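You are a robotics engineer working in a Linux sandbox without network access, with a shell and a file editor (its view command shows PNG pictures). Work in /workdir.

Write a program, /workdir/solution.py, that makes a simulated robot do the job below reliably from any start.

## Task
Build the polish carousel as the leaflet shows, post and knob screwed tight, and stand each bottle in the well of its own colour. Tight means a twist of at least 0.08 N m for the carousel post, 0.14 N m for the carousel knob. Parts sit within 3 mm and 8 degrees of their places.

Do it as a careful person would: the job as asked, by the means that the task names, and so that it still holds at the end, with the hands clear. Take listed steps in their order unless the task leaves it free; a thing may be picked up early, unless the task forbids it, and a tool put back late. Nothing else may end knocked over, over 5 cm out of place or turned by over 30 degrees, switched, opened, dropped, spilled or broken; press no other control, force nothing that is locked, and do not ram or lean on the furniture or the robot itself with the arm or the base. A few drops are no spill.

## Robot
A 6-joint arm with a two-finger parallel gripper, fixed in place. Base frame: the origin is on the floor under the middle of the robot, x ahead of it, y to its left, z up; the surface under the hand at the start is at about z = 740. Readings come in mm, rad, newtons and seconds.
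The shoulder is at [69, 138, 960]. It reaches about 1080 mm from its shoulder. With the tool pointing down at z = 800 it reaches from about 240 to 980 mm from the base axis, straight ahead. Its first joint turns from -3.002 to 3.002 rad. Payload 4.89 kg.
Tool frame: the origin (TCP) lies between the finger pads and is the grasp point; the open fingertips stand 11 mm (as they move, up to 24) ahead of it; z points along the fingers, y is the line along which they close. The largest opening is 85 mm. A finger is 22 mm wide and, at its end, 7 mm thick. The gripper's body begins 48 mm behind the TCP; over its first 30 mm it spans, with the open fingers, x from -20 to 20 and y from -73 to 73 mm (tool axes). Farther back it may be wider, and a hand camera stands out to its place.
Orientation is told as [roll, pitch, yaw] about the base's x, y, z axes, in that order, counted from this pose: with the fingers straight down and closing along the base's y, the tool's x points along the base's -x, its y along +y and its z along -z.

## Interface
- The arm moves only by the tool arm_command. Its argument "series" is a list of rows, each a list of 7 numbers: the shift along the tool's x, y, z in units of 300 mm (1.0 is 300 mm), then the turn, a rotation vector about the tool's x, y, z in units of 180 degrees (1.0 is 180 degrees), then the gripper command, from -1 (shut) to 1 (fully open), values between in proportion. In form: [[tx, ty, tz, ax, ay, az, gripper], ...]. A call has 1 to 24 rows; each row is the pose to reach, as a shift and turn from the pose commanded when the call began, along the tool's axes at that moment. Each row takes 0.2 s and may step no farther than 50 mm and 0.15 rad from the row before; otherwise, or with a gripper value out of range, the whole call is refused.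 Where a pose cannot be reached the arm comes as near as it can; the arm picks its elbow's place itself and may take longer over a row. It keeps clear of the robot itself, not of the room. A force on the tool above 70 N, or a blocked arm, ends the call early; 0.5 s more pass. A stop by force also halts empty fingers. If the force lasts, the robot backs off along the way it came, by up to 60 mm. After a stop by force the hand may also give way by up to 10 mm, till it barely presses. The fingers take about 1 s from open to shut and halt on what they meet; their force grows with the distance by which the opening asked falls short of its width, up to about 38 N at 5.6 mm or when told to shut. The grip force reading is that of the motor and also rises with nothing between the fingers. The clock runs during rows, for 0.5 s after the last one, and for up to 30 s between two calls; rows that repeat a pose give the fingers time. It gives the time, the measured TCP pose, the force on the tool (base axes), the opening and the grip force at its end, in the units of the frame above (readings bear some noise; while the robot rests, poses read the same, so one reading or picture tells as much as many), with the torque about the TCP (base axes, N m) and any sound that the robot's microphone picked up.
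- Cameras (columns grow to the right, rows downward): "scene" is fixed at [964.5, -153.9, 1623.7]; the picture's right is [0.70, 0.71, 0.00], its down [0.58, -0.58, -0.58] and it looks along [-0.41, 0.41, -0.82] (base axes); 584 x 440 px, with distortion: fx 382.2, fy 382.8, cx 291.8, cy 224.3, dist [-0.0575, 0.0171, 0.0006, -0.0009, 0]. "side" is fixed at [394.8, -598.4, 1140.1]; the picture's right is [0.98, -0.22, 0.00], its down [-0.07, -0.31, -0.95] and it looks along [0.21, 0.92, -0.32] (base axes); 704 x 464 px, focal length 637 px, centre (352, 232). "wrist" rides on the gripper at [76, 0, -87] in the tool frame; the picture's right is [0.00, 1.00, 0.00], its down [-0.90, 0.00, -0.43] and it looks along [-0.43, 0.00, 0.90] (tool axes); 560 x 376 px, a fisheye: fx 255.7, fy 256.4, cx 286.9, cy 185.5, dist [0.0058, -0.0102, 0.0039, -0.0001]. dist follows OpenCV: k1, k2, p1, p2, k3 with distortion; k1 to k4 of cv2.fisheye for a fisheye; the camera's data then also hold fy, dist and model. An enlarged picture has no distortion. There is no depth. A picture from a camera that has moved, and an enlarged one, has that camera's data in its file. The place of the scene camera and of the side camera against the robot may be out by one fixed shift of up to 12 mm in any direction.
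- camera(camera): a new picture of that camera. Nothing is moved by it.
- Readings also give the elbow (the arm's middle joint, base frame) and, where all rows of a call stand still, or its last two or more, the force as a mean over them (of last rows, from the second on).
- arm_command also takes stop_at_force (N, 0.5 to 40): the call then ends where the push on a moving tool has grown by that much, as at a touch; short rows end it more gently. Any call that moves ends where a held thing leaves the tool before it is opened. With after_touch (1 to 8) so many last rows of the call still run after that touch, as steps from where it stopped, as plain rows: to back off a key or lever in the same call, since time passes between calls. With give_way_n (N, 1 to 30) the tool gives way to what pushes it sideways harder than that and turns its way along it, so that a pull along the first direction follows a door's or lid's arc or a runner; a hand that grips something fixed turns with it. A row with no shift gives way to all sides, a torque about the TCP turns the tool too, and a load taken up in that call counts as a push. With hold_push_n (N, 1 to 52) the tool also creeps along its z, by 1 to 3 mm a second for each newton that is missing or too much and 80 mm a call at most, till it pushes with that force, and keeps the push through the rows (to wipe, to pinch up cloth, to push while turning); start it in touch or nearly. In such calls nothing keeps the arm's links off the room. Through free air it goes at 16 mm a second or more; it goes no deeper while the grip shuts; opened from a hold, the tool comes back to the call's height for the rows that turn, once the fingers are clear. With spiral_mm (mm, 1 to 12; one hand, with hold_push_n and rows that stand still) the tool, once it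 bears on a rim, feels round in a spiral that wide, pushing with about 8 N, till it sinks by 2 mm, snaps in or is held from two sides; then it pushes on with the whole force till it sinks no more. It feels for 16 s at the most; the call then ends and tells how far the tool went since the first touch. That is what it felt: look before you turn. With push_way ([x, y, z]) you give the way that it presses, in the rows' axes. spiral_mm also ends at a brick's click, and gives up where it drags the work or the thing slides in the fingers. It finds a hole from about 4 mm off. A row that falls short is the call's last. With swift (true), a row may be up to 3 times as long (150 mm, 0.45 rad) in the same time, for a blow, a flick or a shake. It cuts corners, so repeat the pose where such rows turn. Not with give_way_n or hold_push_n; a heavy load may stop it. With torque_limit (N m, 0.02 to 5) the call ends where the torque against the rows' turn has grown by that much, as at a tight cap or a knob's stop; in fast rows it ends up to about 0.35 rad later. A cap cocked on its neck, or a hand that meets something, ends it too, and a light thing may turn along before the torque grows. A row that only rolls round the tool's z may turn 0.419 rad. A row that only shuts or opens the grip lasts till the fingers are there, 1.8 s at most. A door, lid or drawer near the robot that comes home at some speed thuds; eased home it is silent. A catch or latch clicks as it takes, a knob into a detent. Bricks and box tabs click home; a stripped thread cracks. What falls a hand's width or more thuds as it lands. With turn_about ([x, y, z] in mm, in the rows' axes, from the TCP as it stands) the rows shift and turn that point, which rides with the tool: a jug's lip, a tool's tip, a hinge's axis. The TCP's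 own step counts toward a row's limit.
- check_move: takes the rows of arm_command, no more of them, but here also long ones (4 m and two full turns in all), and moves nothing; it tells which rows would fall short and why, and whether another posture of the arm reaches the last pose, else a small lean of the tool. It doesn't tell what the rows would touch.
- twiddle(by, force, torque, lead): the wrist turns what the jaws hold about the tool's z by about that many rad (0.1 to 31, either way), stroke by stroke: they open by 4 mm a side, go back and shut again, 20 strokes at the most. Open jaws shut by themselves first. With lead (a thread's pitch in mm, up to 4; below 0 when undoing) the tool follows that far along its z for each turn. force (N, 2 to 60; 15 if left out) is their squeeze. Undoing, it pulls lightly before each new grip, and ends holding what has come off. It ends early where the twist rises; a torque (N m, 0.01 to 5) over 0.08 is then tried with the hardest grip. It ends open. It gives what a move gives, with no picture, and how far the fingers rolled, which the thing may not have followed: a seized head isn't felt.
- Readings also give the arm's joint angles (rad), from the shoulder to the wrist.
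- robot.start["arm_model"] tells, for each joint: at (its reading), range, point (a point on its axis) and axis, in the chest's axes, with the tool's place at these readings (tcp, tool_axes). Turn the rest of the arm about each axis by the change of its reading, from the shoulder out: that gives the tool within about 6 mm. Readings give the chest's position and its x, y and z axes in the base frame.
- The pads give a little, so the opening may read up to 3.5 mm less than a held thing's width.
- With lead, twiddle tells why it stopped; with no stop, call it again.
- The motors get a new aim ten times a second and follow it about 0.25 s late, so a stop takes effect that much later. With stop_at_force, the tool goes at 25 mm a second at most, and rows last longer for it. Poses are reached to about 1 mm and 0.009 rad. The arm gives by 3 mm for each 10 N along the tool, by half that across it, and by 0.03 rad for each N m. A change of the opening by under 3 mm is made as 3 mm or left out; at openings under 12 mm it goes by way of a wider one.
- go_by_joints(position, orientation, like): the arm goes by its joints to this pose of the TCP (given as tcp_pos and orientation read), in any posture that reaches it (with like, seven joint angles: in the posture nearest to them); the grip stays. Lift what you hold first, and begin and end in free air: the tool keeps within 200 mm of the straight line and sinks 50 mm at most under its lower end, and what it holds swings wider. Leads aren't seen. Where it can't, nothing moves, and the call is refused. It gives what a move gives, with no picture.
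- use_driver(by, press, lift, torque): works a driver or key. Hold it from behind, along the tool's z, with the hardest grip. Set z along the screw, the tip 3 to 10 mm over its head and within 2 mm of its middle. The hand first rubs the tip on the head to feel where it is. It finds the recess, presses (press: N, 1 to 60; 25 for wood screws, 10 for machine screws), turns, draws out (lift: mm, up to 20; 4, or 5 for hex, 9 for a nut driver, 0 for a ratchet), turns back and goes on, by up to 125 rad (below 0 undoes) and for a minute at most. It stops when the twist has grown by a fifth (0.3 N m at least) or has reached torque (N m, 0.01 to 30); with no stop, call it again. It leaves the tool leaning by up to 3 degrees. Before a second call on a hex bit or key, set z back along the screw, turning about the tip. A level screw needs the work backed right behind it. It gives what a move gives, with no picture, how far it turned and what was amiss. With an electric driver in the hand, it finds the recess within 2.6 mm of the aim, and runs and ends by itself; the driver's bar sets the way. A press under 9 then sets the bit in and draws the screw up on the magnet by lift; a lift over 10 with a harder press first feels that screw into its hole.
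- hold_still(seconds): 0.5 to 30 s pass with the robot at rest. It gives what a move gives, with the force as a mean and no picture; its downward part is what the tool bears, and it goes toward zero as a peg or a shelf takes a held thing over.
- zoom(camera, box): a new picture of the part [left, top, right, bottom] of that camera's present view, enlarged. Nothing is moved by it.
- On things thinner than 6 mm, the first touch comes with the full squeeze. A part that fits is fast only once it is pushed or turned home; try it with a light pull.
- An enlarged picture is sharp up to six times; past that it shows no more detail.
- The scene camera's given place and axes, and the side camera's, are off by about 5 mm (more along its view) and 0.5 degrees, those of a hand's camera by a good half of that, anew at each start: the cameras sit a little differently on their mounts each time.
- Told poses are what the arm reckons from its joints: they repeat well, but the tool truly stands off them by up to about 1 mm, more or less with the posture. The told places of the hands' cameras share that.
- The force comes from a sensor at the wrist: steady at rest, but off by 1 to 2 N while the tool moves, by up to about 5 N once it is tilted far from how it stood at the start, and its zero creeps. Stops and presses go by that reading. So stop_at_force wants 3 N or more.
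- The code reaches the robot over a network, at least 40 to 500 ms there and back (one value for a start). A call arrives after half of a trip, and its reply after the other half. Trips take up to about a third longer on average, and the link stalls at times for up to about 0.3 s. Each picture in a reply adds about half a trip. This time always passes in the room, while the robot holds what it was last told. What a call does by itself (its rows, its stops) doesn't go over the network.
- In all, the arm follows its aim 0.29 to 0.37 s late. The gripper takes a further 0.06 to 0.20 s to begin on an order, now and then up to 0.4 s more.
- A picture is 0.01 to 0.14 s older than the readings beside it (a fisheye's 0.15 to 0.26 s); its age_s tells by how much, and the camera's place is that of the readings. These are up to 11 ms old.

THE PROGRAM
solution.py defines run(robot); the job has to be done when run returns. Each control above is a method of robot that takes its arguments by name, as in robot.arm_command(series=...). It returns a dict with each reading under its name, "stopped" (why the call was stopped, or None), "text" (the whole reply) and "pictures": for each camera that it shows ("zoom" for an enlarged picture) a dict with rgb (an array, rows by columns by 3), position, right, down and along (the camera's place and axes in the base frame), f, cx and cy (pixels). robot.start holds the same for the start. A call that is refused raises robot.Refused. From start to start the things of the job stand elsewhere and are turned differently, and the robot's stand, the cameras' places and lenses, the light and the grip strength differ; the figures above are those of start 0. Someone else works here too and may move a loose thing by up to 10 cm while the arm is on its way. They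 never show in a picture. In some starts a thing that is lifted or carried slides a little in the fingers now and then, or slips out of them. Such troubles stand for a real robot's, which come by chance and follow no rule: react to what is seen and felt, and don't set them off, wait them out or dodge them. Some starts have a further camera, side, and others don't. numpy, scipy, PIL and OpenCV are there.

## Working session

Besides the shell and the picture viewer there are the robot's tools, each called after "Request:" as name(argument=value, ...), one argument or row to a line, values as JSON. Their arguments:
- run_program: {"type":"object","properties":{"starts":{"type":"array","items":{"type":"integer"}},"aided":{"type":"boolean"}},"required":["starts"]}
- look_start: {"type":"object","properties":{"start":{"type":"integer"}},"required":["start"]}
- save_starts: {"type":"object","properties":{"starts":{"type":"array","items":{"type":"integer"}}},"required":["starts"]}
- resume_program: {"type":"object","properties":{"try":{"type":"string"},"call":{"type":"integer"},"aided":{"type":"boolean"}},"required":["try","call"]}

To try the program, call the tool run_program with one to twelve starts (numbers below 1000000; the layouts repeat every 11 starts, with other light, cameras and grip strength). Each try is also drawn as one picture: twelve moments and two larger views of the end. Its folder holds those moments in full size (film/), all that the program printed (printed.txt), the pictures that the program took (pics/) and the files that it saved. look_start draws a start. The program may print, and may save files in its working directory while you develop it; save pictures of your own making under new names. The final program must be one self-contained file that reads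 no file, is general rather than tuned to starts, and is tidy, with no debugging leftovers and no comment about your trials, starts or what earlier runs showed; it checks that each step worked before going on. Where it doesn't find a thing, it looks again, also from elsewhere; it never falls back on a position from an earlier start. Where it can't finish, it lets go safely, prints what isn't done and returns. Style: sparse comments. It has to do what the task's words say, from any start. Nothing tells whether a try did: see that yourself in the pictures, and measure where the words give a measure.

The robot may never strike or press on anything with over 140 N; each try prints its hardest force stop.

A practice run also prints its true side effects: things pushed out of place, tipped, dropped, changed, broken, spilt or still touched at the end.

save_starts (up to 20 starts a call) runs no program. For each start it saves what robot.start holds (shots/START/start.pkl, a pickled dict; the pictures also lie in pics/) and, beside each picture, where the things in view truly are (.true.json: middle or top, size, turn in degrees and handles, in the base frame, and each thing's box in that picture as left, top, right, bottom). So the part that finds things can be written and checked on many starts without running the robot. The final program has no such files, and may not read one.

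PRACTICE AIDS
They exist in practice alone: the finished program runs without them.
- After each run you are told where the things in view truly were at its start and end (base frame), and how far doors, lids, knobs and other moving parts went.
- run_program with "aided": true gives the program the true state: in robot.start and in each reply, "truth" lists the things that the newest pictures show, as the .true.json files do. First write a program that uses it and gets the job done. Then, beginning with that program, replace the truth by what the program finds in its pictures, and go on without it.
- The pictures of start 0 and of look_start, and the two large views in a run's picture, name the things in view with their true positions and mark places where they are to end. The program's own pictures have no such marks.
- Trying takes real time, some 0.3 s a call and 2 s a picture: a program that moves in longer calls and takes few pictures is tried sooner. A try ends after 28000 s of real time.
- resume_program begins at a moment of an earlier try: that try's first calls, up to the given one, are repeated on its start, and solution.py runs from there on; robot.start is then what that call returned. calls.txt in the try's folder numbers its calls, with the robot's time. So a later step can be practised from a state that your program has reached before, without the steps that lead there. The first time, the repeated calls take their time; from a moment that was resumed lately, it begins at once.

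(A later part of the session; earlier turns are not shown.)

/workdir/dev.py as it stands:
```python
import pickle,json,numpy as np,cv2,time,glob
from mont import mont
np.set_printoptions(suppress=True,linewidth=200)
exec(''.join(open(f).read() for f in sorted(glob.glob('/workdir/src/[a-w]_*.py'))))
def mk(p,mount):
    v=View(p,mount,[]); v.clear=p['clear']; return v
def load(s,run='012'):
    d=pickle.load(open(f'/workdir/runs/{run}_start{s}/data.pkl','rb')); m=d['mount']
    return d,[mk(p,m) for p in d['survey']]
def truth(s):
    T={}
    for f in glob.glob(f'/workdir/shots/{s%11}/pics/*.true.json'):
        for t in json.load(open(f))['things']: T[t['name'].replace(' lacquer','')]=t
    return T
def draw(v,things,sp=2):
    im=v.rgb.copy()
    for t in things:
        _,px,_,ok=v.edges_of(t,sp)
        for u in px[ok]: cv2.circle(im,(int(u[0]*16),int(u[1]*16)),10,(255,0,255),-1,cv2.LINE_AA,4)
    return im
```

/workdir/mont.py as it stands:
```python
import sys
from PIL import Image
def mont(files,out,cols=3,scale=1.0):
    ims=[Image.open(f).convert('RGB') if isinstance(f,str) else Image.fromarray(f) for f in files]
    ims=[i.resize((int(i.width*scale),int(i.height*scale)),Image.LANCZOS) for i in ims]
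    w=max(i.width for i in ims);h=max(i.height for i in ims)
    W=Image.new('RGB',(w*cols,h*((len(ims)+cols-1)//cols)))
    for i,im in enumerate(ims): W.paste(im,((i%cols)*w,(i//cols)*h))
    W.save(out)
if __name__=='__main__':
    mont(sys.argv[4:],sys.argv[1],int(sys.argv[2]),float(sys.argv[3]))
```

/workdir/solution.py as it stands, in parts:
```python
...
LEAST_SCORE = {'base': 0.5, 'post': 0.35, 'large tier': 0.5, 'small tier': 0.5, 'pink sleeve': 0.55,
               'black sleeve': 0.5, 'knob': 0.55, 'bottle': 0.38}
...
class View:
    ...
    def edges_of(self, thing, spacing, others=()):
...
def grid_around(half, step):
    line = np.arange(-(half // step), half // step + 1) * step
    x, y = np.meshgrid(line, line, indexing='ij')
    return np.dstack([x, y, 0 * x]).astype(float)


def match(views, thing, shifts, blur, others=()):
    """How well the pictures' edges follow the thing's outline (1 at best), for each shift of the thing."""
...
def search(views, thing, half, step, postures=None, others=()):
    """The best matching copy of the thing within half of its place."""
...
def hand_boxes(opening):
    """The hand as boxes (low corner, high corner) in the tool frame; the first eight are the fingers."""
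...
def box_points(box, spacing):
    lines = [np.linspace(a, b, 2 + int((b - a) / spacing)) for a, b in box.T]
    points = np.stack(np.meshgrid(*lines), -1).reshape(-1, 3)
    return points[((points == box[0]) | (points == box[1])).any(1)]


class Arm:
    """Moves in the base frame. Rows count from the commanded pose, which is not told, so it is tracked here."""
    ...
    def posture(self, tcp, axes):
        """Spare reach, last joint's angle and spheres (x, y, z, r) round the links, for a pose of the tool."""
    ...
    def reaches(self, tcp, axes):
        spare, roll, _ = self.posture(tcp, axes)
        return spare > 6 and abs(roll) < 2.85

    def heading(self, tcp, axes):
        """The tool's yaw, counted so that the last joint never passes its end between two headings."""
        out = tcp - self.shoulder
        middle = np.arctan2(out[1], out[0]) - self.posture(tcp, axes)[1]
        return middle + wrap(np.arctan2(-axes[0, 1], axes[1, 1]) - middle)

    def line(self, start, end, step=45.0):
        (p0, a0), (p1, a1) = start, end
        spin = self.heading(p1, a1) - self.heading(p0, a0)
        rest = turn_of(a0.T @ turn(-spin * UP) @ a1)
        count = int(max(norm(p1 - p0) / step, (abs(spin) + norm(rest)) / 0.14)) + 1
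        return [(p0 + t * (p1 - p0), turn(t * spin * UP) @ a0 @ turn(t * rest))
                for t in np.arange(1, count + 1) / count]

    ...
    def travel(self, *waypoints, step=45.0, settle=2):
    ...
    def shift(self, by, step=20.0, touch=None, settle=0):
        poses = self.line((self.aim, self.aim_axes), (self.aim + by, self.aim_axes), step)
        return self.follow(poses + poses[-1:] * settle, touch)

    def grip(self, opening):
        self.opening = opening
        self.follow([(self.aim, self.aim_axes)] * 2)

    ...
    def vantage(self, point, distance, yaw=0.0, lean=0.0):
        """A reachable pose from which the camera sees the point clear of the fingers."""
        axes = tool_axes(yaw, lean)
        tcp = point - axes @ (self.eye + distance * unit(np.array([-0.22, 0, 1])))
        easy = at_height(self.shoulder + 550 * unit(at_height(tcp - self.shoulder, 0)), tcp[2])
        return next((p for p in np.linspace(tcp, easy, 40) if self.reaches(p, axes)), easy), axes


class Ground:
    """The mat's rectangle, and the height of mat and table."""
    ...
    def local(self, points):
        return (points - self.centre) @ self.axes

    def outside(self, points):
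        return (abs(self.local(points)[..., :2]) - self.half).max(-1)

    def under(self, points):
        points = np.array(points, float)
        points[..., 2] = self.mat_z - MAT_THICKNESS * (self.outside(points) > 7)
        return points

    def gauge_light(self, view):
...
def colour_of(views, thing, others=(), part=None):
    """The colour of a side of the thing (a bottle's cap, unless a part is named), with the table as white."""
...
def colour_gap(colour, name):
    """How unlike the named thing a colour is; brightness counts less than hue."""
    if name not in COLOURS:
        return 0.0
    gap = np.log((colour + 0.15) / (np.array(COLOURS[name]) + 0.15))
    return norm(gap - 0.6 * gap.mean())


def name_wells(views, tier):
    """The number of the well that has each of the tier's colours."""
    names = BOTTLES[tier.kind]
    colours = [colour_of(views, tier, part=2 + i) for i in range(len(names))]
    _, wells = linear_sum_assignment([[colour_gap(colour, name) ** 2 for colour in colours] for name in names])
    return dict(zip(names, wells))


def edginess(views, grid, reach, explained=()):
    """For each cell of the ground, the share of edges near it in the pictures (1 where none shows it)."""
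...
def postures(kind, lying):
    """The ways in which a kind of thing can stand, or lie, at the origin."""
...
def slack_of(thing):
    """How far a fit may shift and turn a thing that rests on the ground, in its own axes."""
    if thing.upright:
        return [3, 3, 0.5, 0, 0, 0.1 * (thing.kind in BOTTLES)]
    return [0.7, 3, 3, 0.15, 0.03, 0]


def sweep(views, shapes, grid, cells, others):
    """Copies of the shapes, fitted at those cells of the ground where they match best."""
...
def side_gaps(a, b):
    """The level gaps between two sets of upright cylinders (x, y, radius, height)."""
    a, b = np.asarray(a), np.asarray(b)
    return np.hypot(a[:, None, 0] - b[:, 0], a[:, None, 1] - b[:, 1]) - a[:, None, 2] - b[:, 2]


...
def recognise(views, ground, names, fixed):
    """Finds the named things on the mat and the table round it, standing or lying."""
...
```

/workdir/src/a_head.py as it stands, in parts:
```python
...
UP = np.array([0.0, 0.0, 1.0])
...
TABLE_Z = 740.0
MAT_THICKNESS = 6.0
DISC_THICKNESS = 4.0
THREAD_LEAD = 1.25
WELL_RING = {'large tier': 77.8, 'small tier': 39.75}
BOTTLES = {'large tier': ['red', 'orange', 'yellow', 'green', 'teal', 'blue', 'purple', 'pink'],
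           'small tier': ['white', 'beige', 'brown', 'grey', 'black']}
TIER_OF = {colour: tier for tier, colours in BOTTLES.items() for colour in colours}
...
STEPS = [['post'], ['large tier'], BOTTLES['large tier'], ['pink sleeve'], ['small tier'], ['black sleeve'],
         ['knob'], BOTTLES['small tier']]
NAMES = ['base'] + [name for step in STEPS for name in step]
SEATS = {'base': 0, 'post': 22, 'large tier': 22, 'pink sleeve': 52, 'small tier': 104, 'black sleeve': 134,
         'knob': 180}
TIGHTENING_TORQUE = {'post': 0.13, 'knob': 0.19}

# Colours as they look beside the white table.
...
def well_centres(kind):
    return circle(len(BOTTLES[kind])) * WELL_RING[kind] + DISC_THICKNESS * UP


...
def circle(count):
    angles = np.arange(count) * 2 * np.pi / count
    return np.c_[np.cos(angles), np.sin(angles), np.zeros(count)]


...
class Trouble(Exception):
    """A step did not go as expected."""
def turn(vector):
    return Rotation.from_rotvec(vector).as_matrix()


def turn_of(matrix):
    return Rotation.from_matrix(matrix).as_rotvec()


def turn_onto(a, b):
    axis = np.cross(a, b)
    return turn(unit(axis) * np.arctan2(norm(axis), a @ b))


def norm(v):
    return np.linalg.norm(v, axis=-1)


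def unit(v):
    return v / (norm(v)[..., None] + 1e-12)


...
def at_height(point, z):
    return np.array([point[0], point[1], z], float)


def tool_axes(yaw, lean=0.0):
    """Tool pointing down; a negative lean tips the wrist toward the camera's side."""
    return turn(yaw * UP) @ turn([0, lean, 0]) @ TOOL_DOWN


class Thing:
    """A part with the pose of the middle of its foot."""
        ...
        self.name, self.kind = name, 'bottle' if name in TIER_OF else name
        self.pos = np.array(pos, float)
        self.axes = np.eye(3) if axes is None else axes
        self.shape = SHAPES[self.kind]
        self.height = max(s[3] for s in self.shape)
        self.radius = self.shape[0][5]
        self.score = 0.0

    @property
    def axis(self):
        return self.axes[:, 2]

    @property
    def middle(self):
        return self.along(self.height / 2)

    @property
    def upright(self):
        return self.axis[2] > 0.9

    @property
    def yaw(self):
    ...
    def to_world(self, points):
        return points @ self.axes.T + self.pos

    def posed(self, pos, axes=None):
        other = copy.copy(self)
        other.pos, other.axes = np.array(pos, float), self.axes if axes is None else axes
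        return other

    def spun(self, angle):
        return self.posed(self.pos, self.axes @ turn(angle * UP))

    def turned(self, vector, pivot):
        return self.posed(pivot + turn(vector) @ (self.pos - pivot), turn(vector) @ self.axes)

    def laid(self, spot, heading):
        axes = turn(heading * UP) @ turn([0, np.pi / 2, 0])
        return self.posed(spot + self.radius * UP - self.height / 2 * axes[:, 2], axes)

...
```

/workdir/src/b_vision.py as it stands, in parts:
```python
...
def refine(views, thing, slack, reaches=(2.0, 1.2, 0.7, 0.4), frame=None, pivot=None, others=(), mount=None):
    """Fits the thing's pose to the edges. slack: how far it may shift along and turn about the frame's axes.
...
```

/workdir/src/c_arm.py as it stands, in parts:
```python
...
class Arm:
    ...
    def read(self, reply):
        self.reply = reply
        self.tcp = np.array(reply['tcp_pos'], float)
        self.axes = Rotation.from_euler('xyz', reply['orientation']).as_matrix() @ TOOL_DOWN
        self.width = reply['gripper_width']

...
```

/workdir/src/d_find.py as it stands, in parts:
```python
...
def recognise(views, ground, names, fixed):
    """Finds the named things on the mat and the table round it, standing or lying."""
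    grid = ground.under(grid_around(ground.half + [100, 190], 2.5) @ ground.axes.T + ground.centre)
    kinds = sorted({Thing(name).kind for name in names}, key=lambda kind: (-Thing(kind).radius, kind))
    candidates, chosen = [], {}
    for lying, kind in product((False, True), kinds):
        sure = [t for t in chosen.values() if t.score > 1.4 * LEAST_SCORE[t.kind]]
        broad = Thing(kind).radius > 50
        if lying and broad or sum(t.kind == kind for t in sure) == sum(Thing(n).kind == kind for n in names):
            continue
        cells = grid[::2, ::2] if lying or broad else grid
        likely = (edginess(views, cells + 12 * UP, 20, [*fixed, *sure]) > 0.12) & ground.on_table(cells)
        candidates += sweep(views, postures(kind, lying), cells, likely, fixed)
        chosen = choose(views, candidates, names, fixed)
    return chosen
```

```bash
cd /workdir && python - <<'EOF'
s=open('src/d_find.py').read()
s=s.replace("if t.score > 1.4 * LEAST_SCORE[t.kind]]","if t.score > 1.4 * LEAST_SCORE[t.kind] and (lying or t.radius > 50)]")
open('src/d_find.py','w').write(s)
EOF
cat > t6.py <<'EOF'
from dev import *
for s in (22,24,26,28,30):
    d,V=load(s,'013'); T=truth(s); m=d['mount'].copy(); C=[mk(p,m) for p in d['cal']]
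    t=Thing('large tier',d['tier'])
    a=refine(V,t,[5,5,5,0,0,.1]); b=refine(V,Thing('base',t.pos+[3,262,0]),[5,5,5,0,0,0],(5,3,2,1,.5))
    c=refine(V+C,t,[5,5,5,0,0,.1],(2,1.2,.7,.5,.5),mount=m); b2=refine(V,b,[5,5,5,0,0,0])
    print(s,d['tier'].round(1),a.pos.round(1),b.pos.round(1),'joint',c.pos.round(1),b2.pos.round(1),((m-d['mount'])*[1,1,1,1e3,1e3,1e3]).round(1))
EOF
python t6.py
```

```text
22 [661.3 -21.5 744.7] [661.2 -21.7 743.5] [664.9 240.2 743.5] joint [661.3 -21.5 744.6] [665.  240.3 744. ] [ 0.3 -1.6 -0.5 -4.3 -0.5 -1.5]
24 [562.3 -21.8 744.4] [562.1 -22.  743.1] [565.3 240.2 743.5] joint [562.2 -21.8 744.6] [565.3 240.2 744.2] [-0.1 -0.5 -0.7 -1.7  0.2  0.7]
26 [611.6  78.  743.9] [611.5  77.7 742.9] [614.5 339.5 743.7] joint [611.5  78.  744. ] [614.4 339.8 744. ] [-0.5 -0.2 -0.4 -0.8  1.6 -1.6]
28 [612.1  27.3 744.4] [612.2  27.  742.5] [615.7 289.2 742.9] joint [612.1  27.4 744.3] [615.7 289.3 743.7] [-0.2 -1.7 -0.7 -4.8  0.8 -0.7]
30 [562.2  77.7 745.6] [561.9  77.5 744.2] [565.4 339.8 743.7] joint [562.2  77.8 745. ] [565.7 339.7 744.2] [-0.1 -1.6 -0.4 -4.6 -0.   1.2]
```

```bash
cd /workdir && cat > src/e_bench.py <<'EOF'


@lru_cache(maxsize=None)
def hand_points(*openings):
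    boxes = [box for opening in openings for box in hand_boxes(opening)[:8]]
    return np.vstack([box_points(box, 8) for box in boxes] + [box_points(box, 13) for box in hand_boxes(0)[8:]])


def holds_of(thing):
    """Ways to hold a thing: its pose in the tool frame, and a cost."""
    height, depth, _, leans = GRIPS[thing.kind]
    options = [(lean, depth) for lean in leans]
    if not thing.upright:
        options = product([sign * lean for sign in (-1, 1) for lean in (0.75, 0.95, 1.25, 1.57, 1.85, 2.1)],
                          (13, 16.5, 19))
    for lean, depth in options:
        axes = tool_axes(0, lean).T
        yield thing.posed(depth * UP - height * axes[:, 2], axes), 0.5 * depth


def tool_pose(thing, hold):
    axes = thing.axes @ hold.axes.T
    return thing.pos - axes @ hold.pos, axes


class Bench:
    """What stands where, and which poses and paths of the hand are clear of it."""

    def __init__(self, arm, ground):
        self.arm, self.ground = arm, ground
        self.loose, self.placed = {}, []
        self.centre = None
        self.yaws, self.wells = {}, {}

    def seat(self, name):
        """The named thing at its place in the carousel."""
        if name in TIER_OF:
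            tier = self.seat(TIER_OF[name])
            return Thing(name, tier.to_world(well_centres(tier.kind)[self.wells[name]]))
        yaw = self.yaws.get(name, self.yaws.get('large tier', 0.0))
        return Thing(name, self.centre + SEATS[name] * UP, turn(yaw * UP))

    def recentre(self, part):
        """Takes the carousel to be where one of its parts was seen."""
        self.centre = at_height(part.along(part.height), self.centre[2])
        if part.kind in BOTTLES:
            self.yaws[part.name] = part.yaw

    def things(self, but=None):
        return [t for t in [*map(self.seat, self.placed), *self.loose.values()] if t.name != but]

    def columns(self, but=None):
        return np.array([column for t in self.things(but) for column in t.columns()]).reshape(-1, 4)

    def undersides(self, tcp, axes, openings, hold=None):
        """The hand, the wrist and what is held, as upright cylinders (x, y, radius, bottom)."""
        own = hand_points(*map(round, openings))
        hand, links = own @ axes.T + tcp, self.arm.posture(tcp, axes)[2]
        parts = [np.c_[hand[:, :2], 0 * own[:, 0], hand[:, 2]], np.c_[links[:, [0, 1, 3]], links[:, 2] - links[:, 3]]]
        if hold is not None:
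            spine = np.linspace(hold.pos, hold.along(hold.height), 8) @ axes.T + tcp
            sag = hold.radius * norm((axes @ hold.axis)[:2])
            parts.append(np.c_[spine[:, :2], [hold.radius] * 8, spine[:, 2] - sag])
        return np.vstack(parts)

    def allows(self, tcp, axes):
        """Within the arm's reach, and no farther beyond the mat's ends than the table is free."""
        parts = self.undersides(tcp, axes, [85])
        along = abs((parts[:, :2] - self.ground.centre[:2]) @ self.ground.axes[:2, 1]) + parts[:, 2]
        return self.arm.reaches(tcp, axes) and along.max() < self.ground.half[1] + 200

    def behind_mat(self, parts):
        """How far each part reaches into the room behind the mat where the leaflet leans."""
        beyond = (parts[:, :2] - self.ground.centre[:2]) @ self.ground.axes[:2, 0] + parts[:, 2]
        height = parts[:, 3] - self.ground.mat_z
        return np.maximum(beyond - self.ground.half[0] - 10 - 0.25 * height, 0) * (height < LEAFLET_HEIGHT)

    def cost(self, tcp, axes, width, columns):
        """How awkward it is to open and shut the fingers in this pose; infinite where it can't be done."""
        lean = np.arccos(np.clip(-axes[2, 2], -1, 1))
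        if lean > 1.05 or not (self.arm.reaches(tcp + HOVER * UP, axes) and self.allows(tcp, axes)):
            return np.inf
        parts = self.undersides(tcp, axes, [width, width + FINGER_PLAY])
        floor = parts[:, 3] - self.ground.under(parts[:, :3])[:, 2] - 6 * (norm(parts[:, :2] - tcp[:2]) > 50)
        columns = columns[norm(columns[:, :2] - tcp[:2]) < 130 + 300 * lean]
        parts = parts[parts[:, 3] < self.ground.mat_z + LEAFLET_HEIGHT]
        gaps = np.maximum(side_gaps(parts, columns), parts[:, 3:] - columns[:, 3]).min(0, initial=99)
        if floor.min() < 1.5 or gaps.min(initial=99) < 1.5:
            return np.inf
        crowding = (np.maximum(18 - gaps, 0) ** 2).sum() / 12
        return crowding + 0.5 * self.behind_mat(parts).max(initial=0) + 8 * lean + abs(self.arm.posture(tcp, axes)[1])

    def options(self, places, hold, spins=None):
        """Costs and tool poses for having the held thing at any of the places, spun about its axis."""
        spins = np.arange(36) * np.pi / 18 if spins is None else spins
        columns = self.columns(but=hold.name)
        poses = [tool_pose(place.spun(spin), hold) for place in places for spin in spins]
        costs = [self.cost(tcp, axes, GRIPS[hold.kind][2], columns) + 30 * abs(axes[2, 1]) for tcp, axes in poses]
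        return np.array(costs), poses

    def plan(self, thing, places):
        """The cost, the hold and the two tool poses for bringing the thing to one of the places, or None."""
        plans = []
        for hold, cost in holds_of(thing):
            takes, take_poses = self.options([thing], hold)
            if np.isfinite(takes).any():
                puts, put_poses = self.options(places, hold)
                i, j = [(takes + puts).argmin()] * 2 if thing.kind in BOTTLES else (takes.argmin(), puts.argmin())
                plans.append((cost + takes[i] + puts[j], hold, take_poses[i], put_poses[j]))
        return min((p for p in plans if np.isfinite(p[0])), key=lambda p: p[0], default=None)

    def raised(self, tcp, axes, hold, columns, in_passing=False):
        """The tool's place, lifted until everything on the table passes beneath it."""
        parts = self.undersides(tcp, axes, [self.arm.width], hold)
        columns = columns[columns[:, 3] > self.ground.mat_z + 70]
        tops = np.where(side_gaps(parts, columns) < 22, columns[:, 3], 0).max(1, initial=self.ground.mat_z + 70)
        rise = tops + 16 - parts[:, 3]
        if in_passing:
            over = np.minimum(4 * self.behind_mat(parts), self.ground.mat_z + LEAFLET_HEIGHT - parts[:, 3])
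            rise = np.maximum(rise, over)
        return tcp + max(rise.max(), 0) * UP

    def route(self, tcp, axes, hold):
        """Waypoints: straight up, across over all that is in the way, straight down."""
        arm, columns = self.arm, self.columns(but=hold and hold.name)
        first = self.raised(arm.aim, arm.aim_axes, hold, columns), arm.aim_axes
        last = self.raised(tcp, axes, hold, columns), axes
        poses = [first]
        for p, a in arm.line(first, last, 36)[:-1]:
            inward = (self.raised(q, a, hold, columns, True) for q in np.linspace(p, self.easy_spot(p[2]), 40))
            poses.append((next((q for q in inward if self.allows(q, a) and arm.reaches(q + 50 * UP, a)), p), a))
        poses.append(last)
        needed = np.array([p[2] for p, _ in poses])
        heights = np.minimum(np.maximum.accumulate(needed), np.maximum.accumulate(needed[::-1])[::-1])
        poses = [(at_height(p, z), a) for (p, a), z in zip(poses, heights)]
        return [poses[0], *poses, poses[-1], (tcp, axes)]

    def easy_spot(self, z):
        return at_height(self.arm.shoulder + 560 * unit(at_height(self.ground.centre - self.arm.shoulder, 0)), z)
EOF
cat > src/f_job.py <<'EOF'


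class Job:
    def __init__(self, robot):
        self.arm = Arm(robot)
        self.home = self.arm.tcp, self.arm.axes
        self.bench = None
        self.hold = self.taken_from = None

    # ----- looking -----

    def go(self, tcp, axes):
        if self.bench and self.bench.placed:
            self.arm.travel(*self.bench.route(tcp, axes, self.hold))
        else:
            self.arm.travel((at_height(self.arm.aim, max(self.arm.aim[2], tcp[2])), self.arm.aim_axes), (tcp, axes))

    def look(self, point, radius):
        view = self.arm.look(point, radius)
        if self.bench:
            self.bench.ground.gauge_light(view)
        return view

    def look_from(self, point, distance, radius, yaw=0.0, lean=0.0):
        self.go(*self.arm.vantage(point, distance, yaw, lean))
        return self.look(point, radius)

    def find_mat(self):
        mat_z = TABLE_Z + MAT_THICKNESS
        for bearing in (0, 0.7, -0.7, 1.4, -1.4):
            spot, views = turn(bearing * UP) @ at_height(self.home[0], mat_z), []
            try:
                for _ in range(5):
                    views.append(self.look_from(spot, 580, 900))
                    ground = Ground(views, mat_z)
                    if norm(ground.centre - spot) < 40:
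                        return ground, views
                    spot = ground.centre
            except Trouble as trouble:
                print(trouble)
        raise Trouble('the mat is not to be found')

    def get_bearings(self):
        """Finds the mat and all on it, and gauges the camera's mounting on the large tier."""
        arm, self.bench = self.arm, None
        ground, views = self.find_mat()
        grid = grid_around(550, 5) + ground.centre
        tiers = sweep(views, postures('large tier', False), grid, ground.outside(grid) < 60, ())
        if not tiers:
            raise Trouble('the large tier is not to be seen')
        tier = max(tiers, key=lambda t: t.score)
        views = [self.look_from(tier.middle, distance, 110, yaw, lean)
                 for distance, yaw, lean in ((370, -1.4, 0), (420, 0, -0.45), (390, 1.6, 0.35))]
        tier = refine(views, tier, [5, 5, 3, 0, 0, 0.1], (6, 5, 4, 3, 2, 1.2, 0.7, 0.5), mount=arm.mount)
        if tier.score < 0.7:
            arm.mount[:] = 0
            raise Trouble('the pictures of the large tier do not agree')
        self.bench = Bench(arm, ground)
        scan = self.scan()
        self.bench.ground = Ground(scan, tier.pos[2])
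        self.take_stock(scan)
        for yaw in (1.9, -1.2):
            tcp, axes = arm.vantage(tier.middle, 190, yaw)
            self.go(self.bench.raised(tcp, axes, None, self.bench.columns(), True), axes)
            views.append(self.look(tier.middle, 110))
        if min(refine([view], tier, [3, 3, 3, 0, 0, 0.05]).score for view in views[-2:]) > 0.7:
            tier = refine(views, tier, [5, 5, 3, 0, 0, 0.1], (2, 1.2, 0.7, 0.5, 0.4), mount=arm.mount)
            self.bench.ground.mat_z = self.bench.centre[2] = tier.pos[2]

    def scan(self, attempt=0):
        ground = self.bench.ground
        self.arm.grip(85.0)
        lanes = np.linspace(-1, 1, 12) * (ground.half[1] + 70)
        if ground.local(self.arm.tcp)[1] > 0:
            lanes = lanes[::-1]
        spots = [[-70 if (i + attempt) % 2 else 80, y, 0] for i, y in enumerate(lanes)]
        yaw = (0, 0.5, -0.5)[attempt % 3]
        return [self.look_from(ground.centre + ground.axes @ spot, 410, 220, yaw) for spot in spots]

    def take_stock(self, views):
        """Works out from a scan what is on the carousel and where the other things are."""
        bench = self.bench
        for view in views:
            bench.ground.gauge_light(view)
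        if bench.placed:
            self.follow_carousel(views)
        bench.loose = {}
        found = recognise(views, bench.ground, [n for n in NAMES if n not in bench.placed], bench.things())
        for name in BOTTLES.keys() & found:
            wells = name_wells(views, found[name])
            first = wells[BOTTLES[name][0]]
            found[name] = found[name].spun(2 * np.pi * first / len(wells))
            bench.wells.update({colour: (well - first) % len(wells) for colour, well in wells.items()})
        if not bench.placed:
            if 'base' not in found:
                raise Trouble('the base is not to be seen')
            bench.centre, bench.placed = at_height(found.pop('base').pos, bench.ground.mat_z), ['base']
        bench.loose = found

    def follow_carousel(self, views):
        bench = self.bench
        for name in [n for n in BOTTLES if n in bench.placed] or ['base']:
            part, others = bench.seat(name), bench.things(but=name)
            seen = refine(views, part, slack_of(part), (3, 2, 1), others=others)
            if seen.score < LEAST_SCORE[name]:
                seen = search(views, part, 110, 5, [p.posed(part.pos) for p in postures(name, False)])
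                seen = refine(views, seen, slack_of(part), (5, 3, 2, 1))
                if name in BOTTLES:
                    pitch = 2 * np.pi / len(BOTTLES[name])
                    seen = seen.spun(pitch * name_wells(views, seen)[BOTTLES[name][0]])
            bench.recentre(seen)
        for step in STEPS:
            for name in step:
                if self.is_seated(views, name):
                    bench.placed += [name] * (name not in bench.placed)
                elif name in TIER_OF and name in bench.placed:
                    bench.placed.remove(name)
            if step[0] not in TIER_OF and step[0] not in bench.placed:
                break

    def is_seated(self, views, name):
        seat = self.bench.seat(name)
        others = [self.bench.seat(n) for n in self.bench.placed if n != name]
        seen = refine(views, seat, [1, 1, 1, 0.02, 0.02, 0.05], (2.5, 1.5, 1, 0.6), others=others)
        return seen.score > LEAST_SCORE[seat.kind] and norm(seen.middle - seat.middle) < 3.5

    def sight(self, thing, radius):
        """The loose thing as it is seen from here; trouble if it or a neighbour is not where it was."""
        bench = self.bench
        view = self.look(thing.along(GRIPS[thing.kind][0] / 2 + thing.height / 4), radius)
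        others = bench.things(but=thing.name)
        seen = search([view], thing, 6 if thing.upright else 15, 1.5, others=others)
        seen = refine([view], seen, slack_of(seen), (2.5, 1.5, 0.8, 0.5), seen.axes, others=others)
        if seen.score < LEAST_SCORE[thing.kind] or colour_gap(colour_of([view], seen, others), thing.name) > 0.8:
            raise Trouble(f'the {thing.label} is not where it was')
        for other in bench.loose.values():
            rest = bench.things(but=other.name)
            if other.name != thing.name and view.edges_of(other, 3, rest)[3].mean() > 0.8:
                if search([view], other, 4.5, 1.5, others=rest).score < 0.22:
                    raise Trouble(f'the {other.label} is not where it was')
        bench.loose[thing.name] = seen
        return seen

    def sight_post(self, tcp, axes):
        """Measures the post's top from two sides, with the arm posed as it will be to put a part on it."""
        bench, views = self.bench, []
        post = bench.seat('post')
        self.arm.grip(70.0)
        for side in (-40, 40):
            self.go(tcp + side * axes[:, 1], axes)
            views.append(self.look(post.along(post.height - 12), 30))
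        seen = search(views, post, 5, 1, others=bench.things(but='post'))
        seen = refine(views, seen, [3, 3, 1, 0.003, 0.003, 0], pivot=seen.along(seen.height),
                      others=bench.things(but='post'))
        if seen.score < LEAST_SCORE['post']:
            raise Trouble('the post is not where it was')
        bench.recentre(seen)

    def sight_platform(self):
        """Looks past the held thing at the base or tier that it goes onto."""
        bench, held = self.bench, self.held()
        name = TIER_OF.get(held.name, 'large tier' if 'large tier' in bench.placed else 'base')
        part, others = bench.seat(name), bench.things(but=name) + [held]
        view = self.look(part.middle, part.radius + 10)
        if view.edges_of(part, 3, others)[3].mean() > 0.15:
            seen = refine([view], part, [3, 3, 1, 0, 0, 0.1], (5, 3, 2, 1.2, 0.7, 0.5), others=others)
            if seen.score < 0.4:
                raise Trouble(f'the {name} is not where it was')
            if held.kind in ('bottle', 'post') or norm((seen.pos - part.pos)[:2]) > 3:
                bench.recentre(seen)

    # ----- carrying -----

    def held(self):
        arm = self.arm
        return self.hold.posed(arm.tcp + arm.axes @ self.hold.pos, arm.axes @ self.hold.axes)

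    def note_hold(self, thing):
        self.hold = thing.posed(self.arm.axes.T @ (thing.pos - self.arm.tcp), self.arm.axes.T @ thing.axes)

    def is_gripping(self):
        return self.hold is not None and abs(self.arm.width - GRIPS[self.hold.kind][2]) < 5.5

    def sight_held(self):
        """Measures how the thing sits in the fingers, for it may have slid or tipped."""
        arm, held = self.arm, self.held()
        if not self.is_gripping():
            raise Trouble(f'the {held.label} is not in the fingers')
        view = self.look(held.along(max(held.height / 2, held.height - 60)), min(held.height / 2, 40) + held.radius)
        across, pivot = arm.axes[:, 1], arm.tcp + 14 * arm.axes[:, 2]
        frame = np.c_[np.cross(across, held.axis), across, held.axis]
        slack = [1, 0.3, 2, 0.02, 0.08, 0.05 * (held.kind in BOTTLES)]
        moved = [held.turned(tip * across, pivot) for tip in np.linspace(-0.3, 0.3, 13)]
        shifts = grid_around([4.5, 15], 1.5).reshape(-1, 3) @ frame[:, [0, 2, 1]].T
        scores = np.array([match([view], m, shifts, 1.0) for m in moved])
        i, j = np.unravel_index(scores.argmax(), scores.shape)
        kept, slid = (refine([view], t, slack, (2, 1.2, 0.7, 0.4, 0.3), frame, pivot)
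                      for t in (held, moved[i].posed(moved[i].pos + shifts[j])))
        seen = slid if slid.score > kept.score + 0.04 else kept
        if seen.score < 0.25:
            raise Trouble(f'the {held.label} is not to be made out in the fingers')
        self.note_hold(seen)

    def take(self, thing, hold, pose):
        arm, width = self.arm, GRIPS[thing.kind][2]
        thing = thing.posed(thing.pos, pose[1] @ hold.axes)
        thing = thing if thing.upright else self.bench.loose[thing.name]
        relative = thing.posed(pose[1].T @ (thing.pos - pose[0]), pose[1].T @ thing.axes)
        arm.opening = width + FINGER_PLAY
        self.go(pose[0] + HOVER * UP, pose[1])
        thing = self.sight(thing, 130)
        tcp, axes = tool_pose(thing, relative)
        arm.travel((tcp + 45 * UP, axes), step=20, settle=1)
        if arm.shift(tcp - arm.aim, 4.5, touch=6, settle=2):
            raise Trouble(f'the hand met something on its way to the {thing.label}')
        thing = self.sight(thing, 25 + thing.radius)
        off = tool_pose(thing, relative)[0] - arm.tcp
        if norm(off) > 1.5:
            arm.shift(off, settle=2)
        arm.grip(0.0)
        self.note_hold(thing.posed(thing.pos - arm.axes[:, 1] * (arm.axes[:, 1] @ (thing.middle - arm.tcp))))
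        self.taken_from = thing
        if not self.is_gripping():
            raise Trouble(f'the fingers did not close on the {thing.label}')
        del self.bench.loose[thing.name]

    def hover(self, place, height, nudge=0.0):
        """Brings the held thing over the place; returns the place spun to suit the hand."""
        arm = self.arm
        for _ in range(4):
            held = self.held()
            if place.kind not in BOTTLES:
                place = place.posed(place.pos, turn_onto(held.axis, place.axis) @ held.axes)
            tcp, axes = tool_pose(place.posed(place.pos + height * UP + nudge), self.hold)
            off, tip = tcp - arm.tcp, turn_of(axes @ arm.axes.T)
            if norm(tip) < 0.012:
                off, tip = place.pos + height * UP + nudge - held.pos, 0 * tip
                if norm(off[:2]) < 0.6 and abs(off[2]) < 3:
                    break
            arm.travel((arm.aim + off, turn(tip) @ arm.aim_axes), step=15)

    def lower(self, place, entry, force):
        """Lowers the held thing until it bears; returns how far it then is above the place."""
        for end, step in ((entry + 5, 4.5), (entry - 14, 1.2), (5, 4.5), (-3, 1.2)):
            drop = self.held().middle[2] - place.middle[2] - max(end, -3)
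            if drop > 1 and self.arm.shift(-drop * UP, step, touch=force):
                break
        return self.held().middle[2] - place.middle[2]

    def carry_over(self, places, height):
        """Carries the held thing over whichever place suits the hand best, and returns that place."""
        spins = [0.0] if self.hold.kind in BOTTLES else None
        costs, poses = self.bench.options(places, self.hold, spins)
        costs += [abs(self.arm.heading(*pose) - self.arm.heading(self.arm.tcp, self.arm.axes)) for pose in poses]
        if not np.isfinite(costs).any():
            raise Trouble(f'the {self.hold.label} cannot be put down as it is held')
        tcp, axes = poses[costs.argmin()]
        self.go(tcp + height * UP, axes)
        return places[costs.argmin() * len(places) // len(poses)]

    def let_go(self):
        arm, self.hold = self.arm, None
        arm.grip(min(arm.width + FINGER_PLAY - 4, 85.0))
        arm.travel((self.bench.raised(arm.aim + 20 * UP, arm.aim_axes, None, self.bench.columns()), arm.aim_axes),
                   step=20)

    def set_down(self, places):
        place = self.carry_over(places, 25)
        self.sight_held()
        self.hover(place, 20)
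        self.lower(place, 0, 4)
        self.bench.loose[place.name] = place
        self.let_go()

    def mount(self, name):
        """Puts the held thing at its place in the carousel."""
        bench = self.bench
        rim = {'bottle': 12, 'post': 10}.get(self.hold.kind) or POST_TOP - SEATS[name]
        self.carry_over([bench.seat(name)], rim + 20)
        self.sight_held()
        self.sight_platform()
        for nudge in [0.0, 0.0, *(1.6 * circle(6))]:
            self.hover(bench.seat(name), rim + 8, nudge)
            left = self.lower(bench.seat(name), rim, 4 if name in THREAD_START or name in TIER_OF else 10)
            if left < THREAD_START.get(name, 0) + 3:
                break
            if left < rim - 25:
                self.sight_held()
                if self.lower(bench.seat(name), rim, 18) < 12:
                    break
            self.arm.shift((bench.seat(name).pos[2] + rim + 12 - self.held().pos[2]) * UP, 8, settle=2)
            self.sight_held()
        else:
            raise Trouble(f'the {self.hold.label} does not go into its place')
        if name in THREAD_START:
            self.screw(name)
        self.let_go()
        seat = bench.seat(name)
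        if not self.is_seated([self.look(seat.along(max(seat.height - 35, 10)), seat.radius + 35)], name):
            raise Trouble(f'the {seat.label} is not to be seen at its place')
        bench.placed.append(name)

    def screw(self, name):
        arm, bench = self.arm, self.bench
        part, self.hold = self.held(), None
        height, depth, _, _ = GRIPS[name]
        for _ in range(8):
            reply = arm.robot.twiddle(by=13, force=20, torque=TIGHTENING_TORQUE[name], lead=THREAD_LEAD)
            arm.rest()
            arm.opening = arm.width
            seat, others = bench.seat(name), bench.things(but=name)
            sunk = reply['fingers rolled'] * THREAD_LEAD / (2 * np.pi)
            part = seat.posed(at_height(part.pos, max(part.pos[2] - sunk, seat.pos[2])))
            view = self.look(part.along(part.height - 12), 30)
            part = refine([view], search([view], part, 4, 1, others=others), [2, 2, 1, 0, 0, 0], others=others)
            if part.score < LEAST_SCORE[name]:
                raise Trouble(f'the {name} is not to be seen on its thread')
            if 'torque asked for' in (reply['stopped'] or ''):
                bench.recentre(part)
                return
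            axes = turn_onto(arm.axes[:, 2], -UP) @ arm.axes
            arm.travel((part.along(height + depth), axes), step=5)
        raise Trouble(f'the {name} does not come tight')

    # ----- the steps -----

    def free_spot(self, thing):
        """A bare spot on the mat with room round it, clear of the carousel and within easy reach."""
        bench, ground = self.bench, self.bench.ground
        grid = grid_around(ground.half - 30, 4) @ ground.axes.T + at_height(ground.centre, ground.mat_z)
        columns = np.vstack([bench.columns(), [*bench.centre[:2], CAROUSEL_RADIUS + 10, 0]])
        room = (norm(grid[..., None, :2] - columns[:, :2]) - columns[:, 2]).min(2)
        room = np.minimum(np.minimum(room, 20 - ground.outside(grid)), 70 if thing.upright else 130)
        merit = room - 0.02 * norm(grid - thing.pos) - 0.3 * np.maximum(norm(grid[..., :2]) - 720, 0)
        views = []
        for _ in range(4):
            best = np.unravel_index(merit.argmax(), merit.shape)
            if views and edginess(views, grid, 20)[best] < 0.08:
                return grid[best]
            views.append(self.look_from(grid[best], 300, 130))
            edges = edginess(views, grid, 20)
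            merit -= 500 * edges * (edges < 0.99)
        raise Trouble('there is no bare spot on the mat')

    def move_aside(self, thing):
        """Stands the thing on a free spot, or else lays it there so that it can be stood up next."""
        bench, spot = self.bench, self.free_spot(thing)
        standing = [thing.posed(spot, thing.axes if thing.upright else np.eye(3))]
        sideways = np.arctan2(spot[1], spot[0]) + np.array([-1.9, -1.57, 1.57, 1.9])
        for places in [standing] + [[thing.laid(spot, heading) for heading in sideways]] * (not thing.upright):
            plan = bench.plan(thing, places)
            if plan:
                self.take(thing, *plan[1:3])
                self.set_down(places)
                return True
        return False

    def make_room(self, thing):
        """Moves the thing, or failing that a neighbour, to where the hand gets at it."""
        nearest = sorted(self.bench.loose.values(), key=lambda t: norm(t.middle - thing.middle))[:4]
        if not any(self.move_aside(t) for t in nearest if t.kind not in BOTTLES):
            raise Trouble(f'the hand does not get at the {thing.label}')

    def advance(self, names):
        """Does the next thing that a step of the leaflet needs."""
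        bench = self.bench
        things = [bench.loose[name] for name in names if name in bench.loose]
        if not things:
            raise Trouble(f'the {Thing(names[0]).label} is not to be seen')
        things.sort(key=lambda t: (not t.upright, norm(t.pos - bench.centre)))
        if names == ['large tier']:
            bench.yaws['large tier'] = things[0].yaw
            for other in bench.loose.values():
                if side_gaps(other.columns(), [(*bench.centre[:2], CAROUSEL_RADIUS, 0)]).min() < 8:
                    if other is not things[0]:
                        return self.make_room(other)
        for thing in things:
            plan = thing.upright and bench.plan(thing, [bench.seat(thing.name)])
            if plan:
                if thing.kind not in ('bottle', 'post'):
                    tcp, axes = plan[3]
                    self.sight_post(tcp + (POST_TOP + 5 - SEATS[thing.name]) * UP, axes)
                self.take(thing, *plan[1:3])
                return self.mount(thing.name)
        return self.make_room(things[0])

    def free_hand(self):
        """Puts back what the hand holds, and lifts it clear."""
        self.arm.rest()
        if self.is_gripping():
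            self.set_down([self.taken_from])
        elif self.bench and self.bench.placed:
            self.let_go()

    def build(self):
        for attempt in range(3):
            try:
                self.get_bearings()
                break
            except Trouble as trouble:
                print(trouble)
                if attempt == 2:
                    raise
        for step in STEPS:
            setbacks = 0
            for _ in range(5 * len(step) + 15):
                names = [name for name in step if name not in self.bench.placed]
                if not names:
                    break
                try:
                    self.advance(names)
                except Trouble as trouble:
                    print(trouble)
                    setbacks += 1
                    if setbacks > 5 + len(step):
                        raise
                    self.free_hand()
                    self.take_stock(self.scan(setbacks))
            else:
                raise Trouble('no headway')


def run(robot):
    job = Job(robot)
    try:
        job.build()
        print('the carousel is built and all bottles stand in their wells')
    except (Trouble, robot.Refused) as trouble:
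        missing = [Thing(name).label for name in NAMES[1:] if not job.bench or name not in job.bench.placed]
        print(f'stopped: {trouble}; not done: {", ".join(missing)}')
    try:
        job.free_hand()
        job.go(*job.home)
    except (Trouble, robot.Refused) as trouble:
        print(f'the hand could not withdraw: {trouble}')
EOF
python - <<'EOF'
s=open('/workdir/src/a_head.py').read()
s=s.replace("""TIGHTENING_TORQUE = {'post': 0.13, 'knob': 0.19}
""","""POST_TOP = 189.0
CAROUSEL_RADIUS = 97.5
THREAD_START = {'post': 4.0, 'knob': 8.0}
TIGHTENING_TORQUE = {'post': 0.13, 'knob': 0.19}

# Where each kind is gripped: height on its axis, how far that point is ahead of the TCP, width, leans of the tool.
GRIPS = {'post': (133, 12, 14, [0]), 'knob': (13, 14, 29, [0]), 'large tier': (23, 12, 28, [-0.7]),
         'small tier': (24, 17, 28, [0]), 'pink sleeve': (38, 12, 24, [-0.6, 0.6, -0.7, 0]),
         'black sleeve': (28, 10, 24, [0, -0.35, 0.35, -0.65]),
         'bottle': (53, 11, 16, [0, -0.3, 0.3, -0.55, 0.55, -0.72, 0.72])}
FINGER_PLAY = 20.0
HOVER = 95.0
""").replace("MAT_THICKNESS = 6.0\n","MAT_THICKNESS = 6.0\nLEAFLET_HEIGHT = 250.0\n")
s=s.replace('''    @property
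    def axis(self):''','''    @property
    def label(self):
        return f'{self.name} bottle' if self.name in TIER_OF else self.name

    @property
    def axis(self):''')
open('/workdir/src/a_head.py','w').write(s)
EOF
cat > src/z_debug.py <<'EOF'


# ---------------- development hooks (not part of the final program) ----------------
import pickle as _pk, time as _tm, traceback as _tb, builtins as _bi
np.set_printoptions(suppress=True, linewidth=200)
_LOG = open('log.txt', 'w'); _S = {'n': 0, 'job': None, 't0': _tm.time(), 'quiet': 0}
def _log(*a):
    j = _S['job']; _LOG.write(f"[{j.arm.reply['time'] if j else 0:6.0f} r{_tm.time()-_S['t0']:5.0f}] " + ' '.join(map(str, a)) + '\n'); _LOG.flush()
def print(*a):
    _log('PRINT', *a); j = _S['job']; _bi.print(f"{j.arm.reply['time'] if j else 0:.0f}:", *[str(x)[:150] for x in a])
def _wrap(cls, name, before=None, after=None):
    f = getattr(cls, name)
    def g(self, *a, **k):
        if before: before(self, *a, **k)
        r = f(self, *a, **k)
        if after: after(self, r, *a, **k)
        return r
    setattr(cls, name, g)
def _r(v, n=1): return np.round(np.asarray(v, float), n)
def _saved(self, v, *a):
    _S['n'] += 1; v.id = _S['n']
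    _pk.dump(dict(jpg=cv2.imencode('.jpg', v.rgb, [1, 97])[1], position=v.told_eye, right=v.told_axes[:, 0], down=v.told_axes[:, 1], along=v.told_axes[:, 2], f=v.f, cx=v.centre[0], cy=v.centre[1], clear=cv2.imencode('.png', v.clear)[1], mount=self.mount.copy(), tcp=self.tcp, axes=self.axes, id=v.id), _VF); _VF.flush()
_VF = open('views.pkl', 'wb'); _FF = open('fits.pkl', 'wb')
_wrap(Arm, 'look', after=_saved)
_refine = refine
def refine(views, thing, slack, *a, **k):
    r = _refine(views, thing, slack, *a, **k)
    who = _tb.extract_stack(limit=3); who = who[-2].name if who[-2].name[0] != '<' else who[-3].name
    if who != 'sweep':
        _log('  fit', who, thing.name, 'v', [v.id for v in views][-2:], 'score', _r(r.score, 2), 'pos', _r(r.pos), 'moved', _r(r.pos - thing.pos), 'axis', _r(r.axis[:2], 3), *(['yaw', _r(np.degrees(r.yaw))] if r.kind in BOTTLES else []))
        _pk.dump((who, thing.name, [v.id for v in views], thing.pos, thing.axes, r.pos, r.axes, r.score), _FF); _FF.flush()
    return r
_wrap(Job, '__init__', after=lambda s, r, *a: _S.update(job=s))
_wrap(Job, 'get_bearings', after=lambda s, r: _log('bearings mat', _r(s.bench.ground.centre), _r(s.bench.ground.half), _r(s.bench.ground.mat_z), 'mount', _r(s.arm.mount * [1, 1, 1, 1e3, 1e3, 1e3])))
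_wrap(Job, 'take_stock', after=lambda s, r, v: _log('STOCK v', v[0].id, 'placed', s.bench.placed, 'centre', _r(s.bench.centre), '; '.join(f"{n} {_r(t.middle, 0)} {t.score:.2f}{'' if t.upright else ' LYING'}" for n, t in s.bench.loose.items()), 'MISSING', [n for n in NAMES if n not in s.bench.placed and n not in s.bench.loose]))
def _ly(a): return f"lean {np.arccos(np.clip(-a[2, 2], -1, 1)):.2f} yaw {np.arctan2(-a[0, 1], a[1, 1]):.2f}"
_wrap(Bench, 'plan', after=lambda s, r, t, p: _log('PLAN', t.name, r and (float(_r(r[0])), _ly(r[2][1]), _ly(r[3][1]))))
_wrap(Job, 'take', after=lambda s, r, t, *a: _log('took', t.name, 'width', s.arm.width, 'hold', _r(s.hold.pos), _r(s.hold.axis, 3)))
_wrap(Job, 'sight_held', after=lambda s, r: _log('  hold', _r(s.hold.pos), _r(s.hold.axis, 3), 'width', s.arm.width))
_wrap(Job, 'hover', after=lambda s, r, p, *a: _log('  hover off', _r(s.held().pos - p.pos), _r(s.held().axis - p.axis, 3)))
_wrap(Job, 'lower', after=lambda s, r, p, *a: _log('  lowered', _r(r), 'xy', _r(s.held().pos - p.pos)[:2], 'F', _r(s.arm.reply['contact_force']), (s.arm.reply['stopped'] or '')[:30]))
_wrap(Job, 'free_spot', after=lambda s, r, t: _log('spot for', t.name, _r(r, 0)))
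_run = run
def run(robot):
    class R:
        Refused = robot.Refused; start = robot.start
        def __getattr__(s, n):
            def f(**k):
                r = getattr(robot, n)(**k)
                if n == 'twiddle': _log('  twiddle', r.get('fingers rolled'), r.get('strokes'), r['stopped'], 'tcp', _r(r['tcp_pos']), 'w', r['gripper_width'])
                elif r.get('stopped') and 'as much as was asked' not in r['stopped']: _log('  STOPPED', r['stopped'], _r(r['tcp_pos']), _r(r['contact_force']))
                for key in r:
                    if 'sound' in key or 'heard' in key: _log('  SOUND', n, r[key])
                return r
            return f
    try: _run(R())
    except Exception:
        _log(_tb.format_exc()); raise
    _log('end', _S['n'], 'pictures')
EOF
cat > build.sh <<'EOF'
#!/bin/bash
# ./build.sh        development build (with logging hooks);  ./build.sh final   the plain program
cd /workdir
if [ "$1" = final ]; then cat src/[a-f]_*.py > solution.py; else cat src/[a-f]_*.py src/z_debug.py > solution.py; fi
python -m py_compile solution.py && wc -l solution.py
EOF
chmod +x build.sh; ./build.sh
cat >> dev.py <<'EOF'
def stream(f):
    with open(f,'rb') as h:
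        while True:
            try: yield pickle.load(h)
            except Exception: return
def rundir(key): return sorted(glob.glob(f'/workdir/runs/*_start{key}' if str(key).isdigit() else f'/workdir/runs/{key}'))[-1]
def views_of(key,ids=None):
    out={}
    for p in stream(rundir(key)+'/views.pkl'):
        if ids is None or p['id'] in ids:
            p['rgb']=cv2.imdecode(p['jpg'],1); p['clear']=cv2.imdecode(p['clear'],0); v=mk(p,p['mount']); v.tcp=p['tcp']; v.tool=p['axes']; v.id=p['id']; out[p['id']]=v
    return out
def fits_of(key): return list(stream(rundir(key)+'/fits.pkl'))
def show(key,ids,cols=3,scale=.8,out='/workdir/pics/v.png',fits=True):
    V=views_of(key,ids); F=fits_of(key)
    mont([draw(V[i],[Thing(f[1],f[5],f[6]) for f in F if i in f[2] and fits][-2:],1.5) for i in ids if i in V],out,cols,scale)
EOF
cat > t7.py <<'EOF'
from dev import *
class Rb: pass
for s in (22,24):
    d,V=load(s,'013'); r=Rb(); r.start=pickle.load(open(f'shots/{s%11}/start.pkl','rb'))
    j=Job(r); j.bench=b=Bench(j.arm,Ground(V,d['tier'][2])); j.take_stock(V); b.yaws['large tier']=b.loose['large tier'].yaw
    for n in NAMES[1:]:
        t0=time.time(); t=b.loose[n]
        p=b.plan(t,[b.seat(n)])
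        ly=lambda a: f"lean {np.arccos(np.clip(-a[2, 2], -1, 1)):.2f} yaw {np.arctan2(-a[0, 1], a[1, 1]):.2f}"
        t1=time.time()
        if p: j.arm.aim,j.arm.aim_axes=p[2]; R=b.route(p[3][0]+30*UP,p[3][1],p[1])
        print(n,p and (round(p[0],1),ly(p[2][1]),ly(p[3][1]),len(R),max(q[2] for q,_ in R).round(),all(j.arm.reaches(*q) for q in R)),round(t1-t0,1),round(time.time()-t1,1))
        del b.loose[n]; b.placed.append(n)
    break
EOF
python t7.py
```

```text
1342 solution.py
post (np.float64(6.1), 'lean 0.00 yaw -0.00', 'lean 0.00 yaw 0.17', 10, np.float64(976.0), True) 0.2 0.0
large tier (np.float64(73.4), 'lean 0.70 yaw -0.53', 'lean 0.70 yaw -0.53', 12, np.float64(982.0), True) 0.3 0.0
red (np.float64(6.5), 'lean 0.00 yaw -0.00', 'lean 0.00 yaw -0.70', 9, np.float64(895.0), True) 1.8 0.0
orange (np.float64(11.4), 'lean 0.00 yaw -0.00', 'lean 0.00 yaw 1.40', 14, np.float64(914.0), True) 1.7 0.0
yellow (np.float64(6.3), 'lean 0.00 yaw 0.87', 'lean 0.00 yaw -0.70', 20, np.float64(1014.0), True) 1.4 0.0
green None 0.7 0.0
teal (np.float64(5.9), 'lean 0.00 yaw 0.70', 'lean 0.00 yaw 0.52', 18, np.float64(895.0), True) 1.4 0.0
blue None 0.5 0.0
purple (np.float64(6.5), 'lean 0.00 yaw 0.52', 'lean 0.00 yaw -0.70', 13, np.float64(895.0), True) 1.7 0.0
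pink (np.float64(10.6), 'lean 0.00 yaw 0.70', 'lean 0.00 yaw 0.17', 12, np.float64(903.0), True) 1.4 0.0
pink sleeve (np.float64(61.3), 'lean 0.60 yaw 0.35', 'lean 0.60 yaw -0.00', 11, np.float64(998.0), True) 0.9 0.0
small tier (np.float64(62.1), 'lean 0.00 yaw -2.69', 'lean 0.00 yaw 0.35', 26, np.float64(991.0), True) 0.1 0.0
black sleeve None 0.6 0.0
knob (np.float64(88.8), 'lean 0.00 yaw -1.05', 'lean 0.00 yaw 0.17', 13, np.float64(982.0), True) 0.2 0.0
white (np.float64(17.2), 'lean 0.30 yaw 0.70', 'lean 0.30 yaw -0.00', 15, np.float64(1026.0), True) 1.1 0.0
beige (np.float64(34.9), 'lean 0.30 yaw -0.00', 'lean 0.30 yaw 1.40', 14, np.float64(1026.0), True) 1.8 0.0
brown (np.float64(35.1), 'lean 0.30 yaw 1.57', 'lean 0.30 yaw -0.52', 19, np.float64(1026.0), True) 1.5 0.0
grey (np.float64(34.3), 'lean 0.30 yaw 1.22', 'lean 0.30 yaw 0.70', 12, np.float64(1026.0), True) 1.3 0.0
black (np.float64(52.2), 'lean 0.30 yaw 0.35', 'lean 0.30 yaw 1.92', 16, np.float64(1026.0), True) 1.7 0.0
```

```bash
cd /workdir && sed -i 's/+ 8 \* lean +/+ 20 * lean +/' src/e_bench.py && ./build.sh
```

```text
1342 solution.py
```

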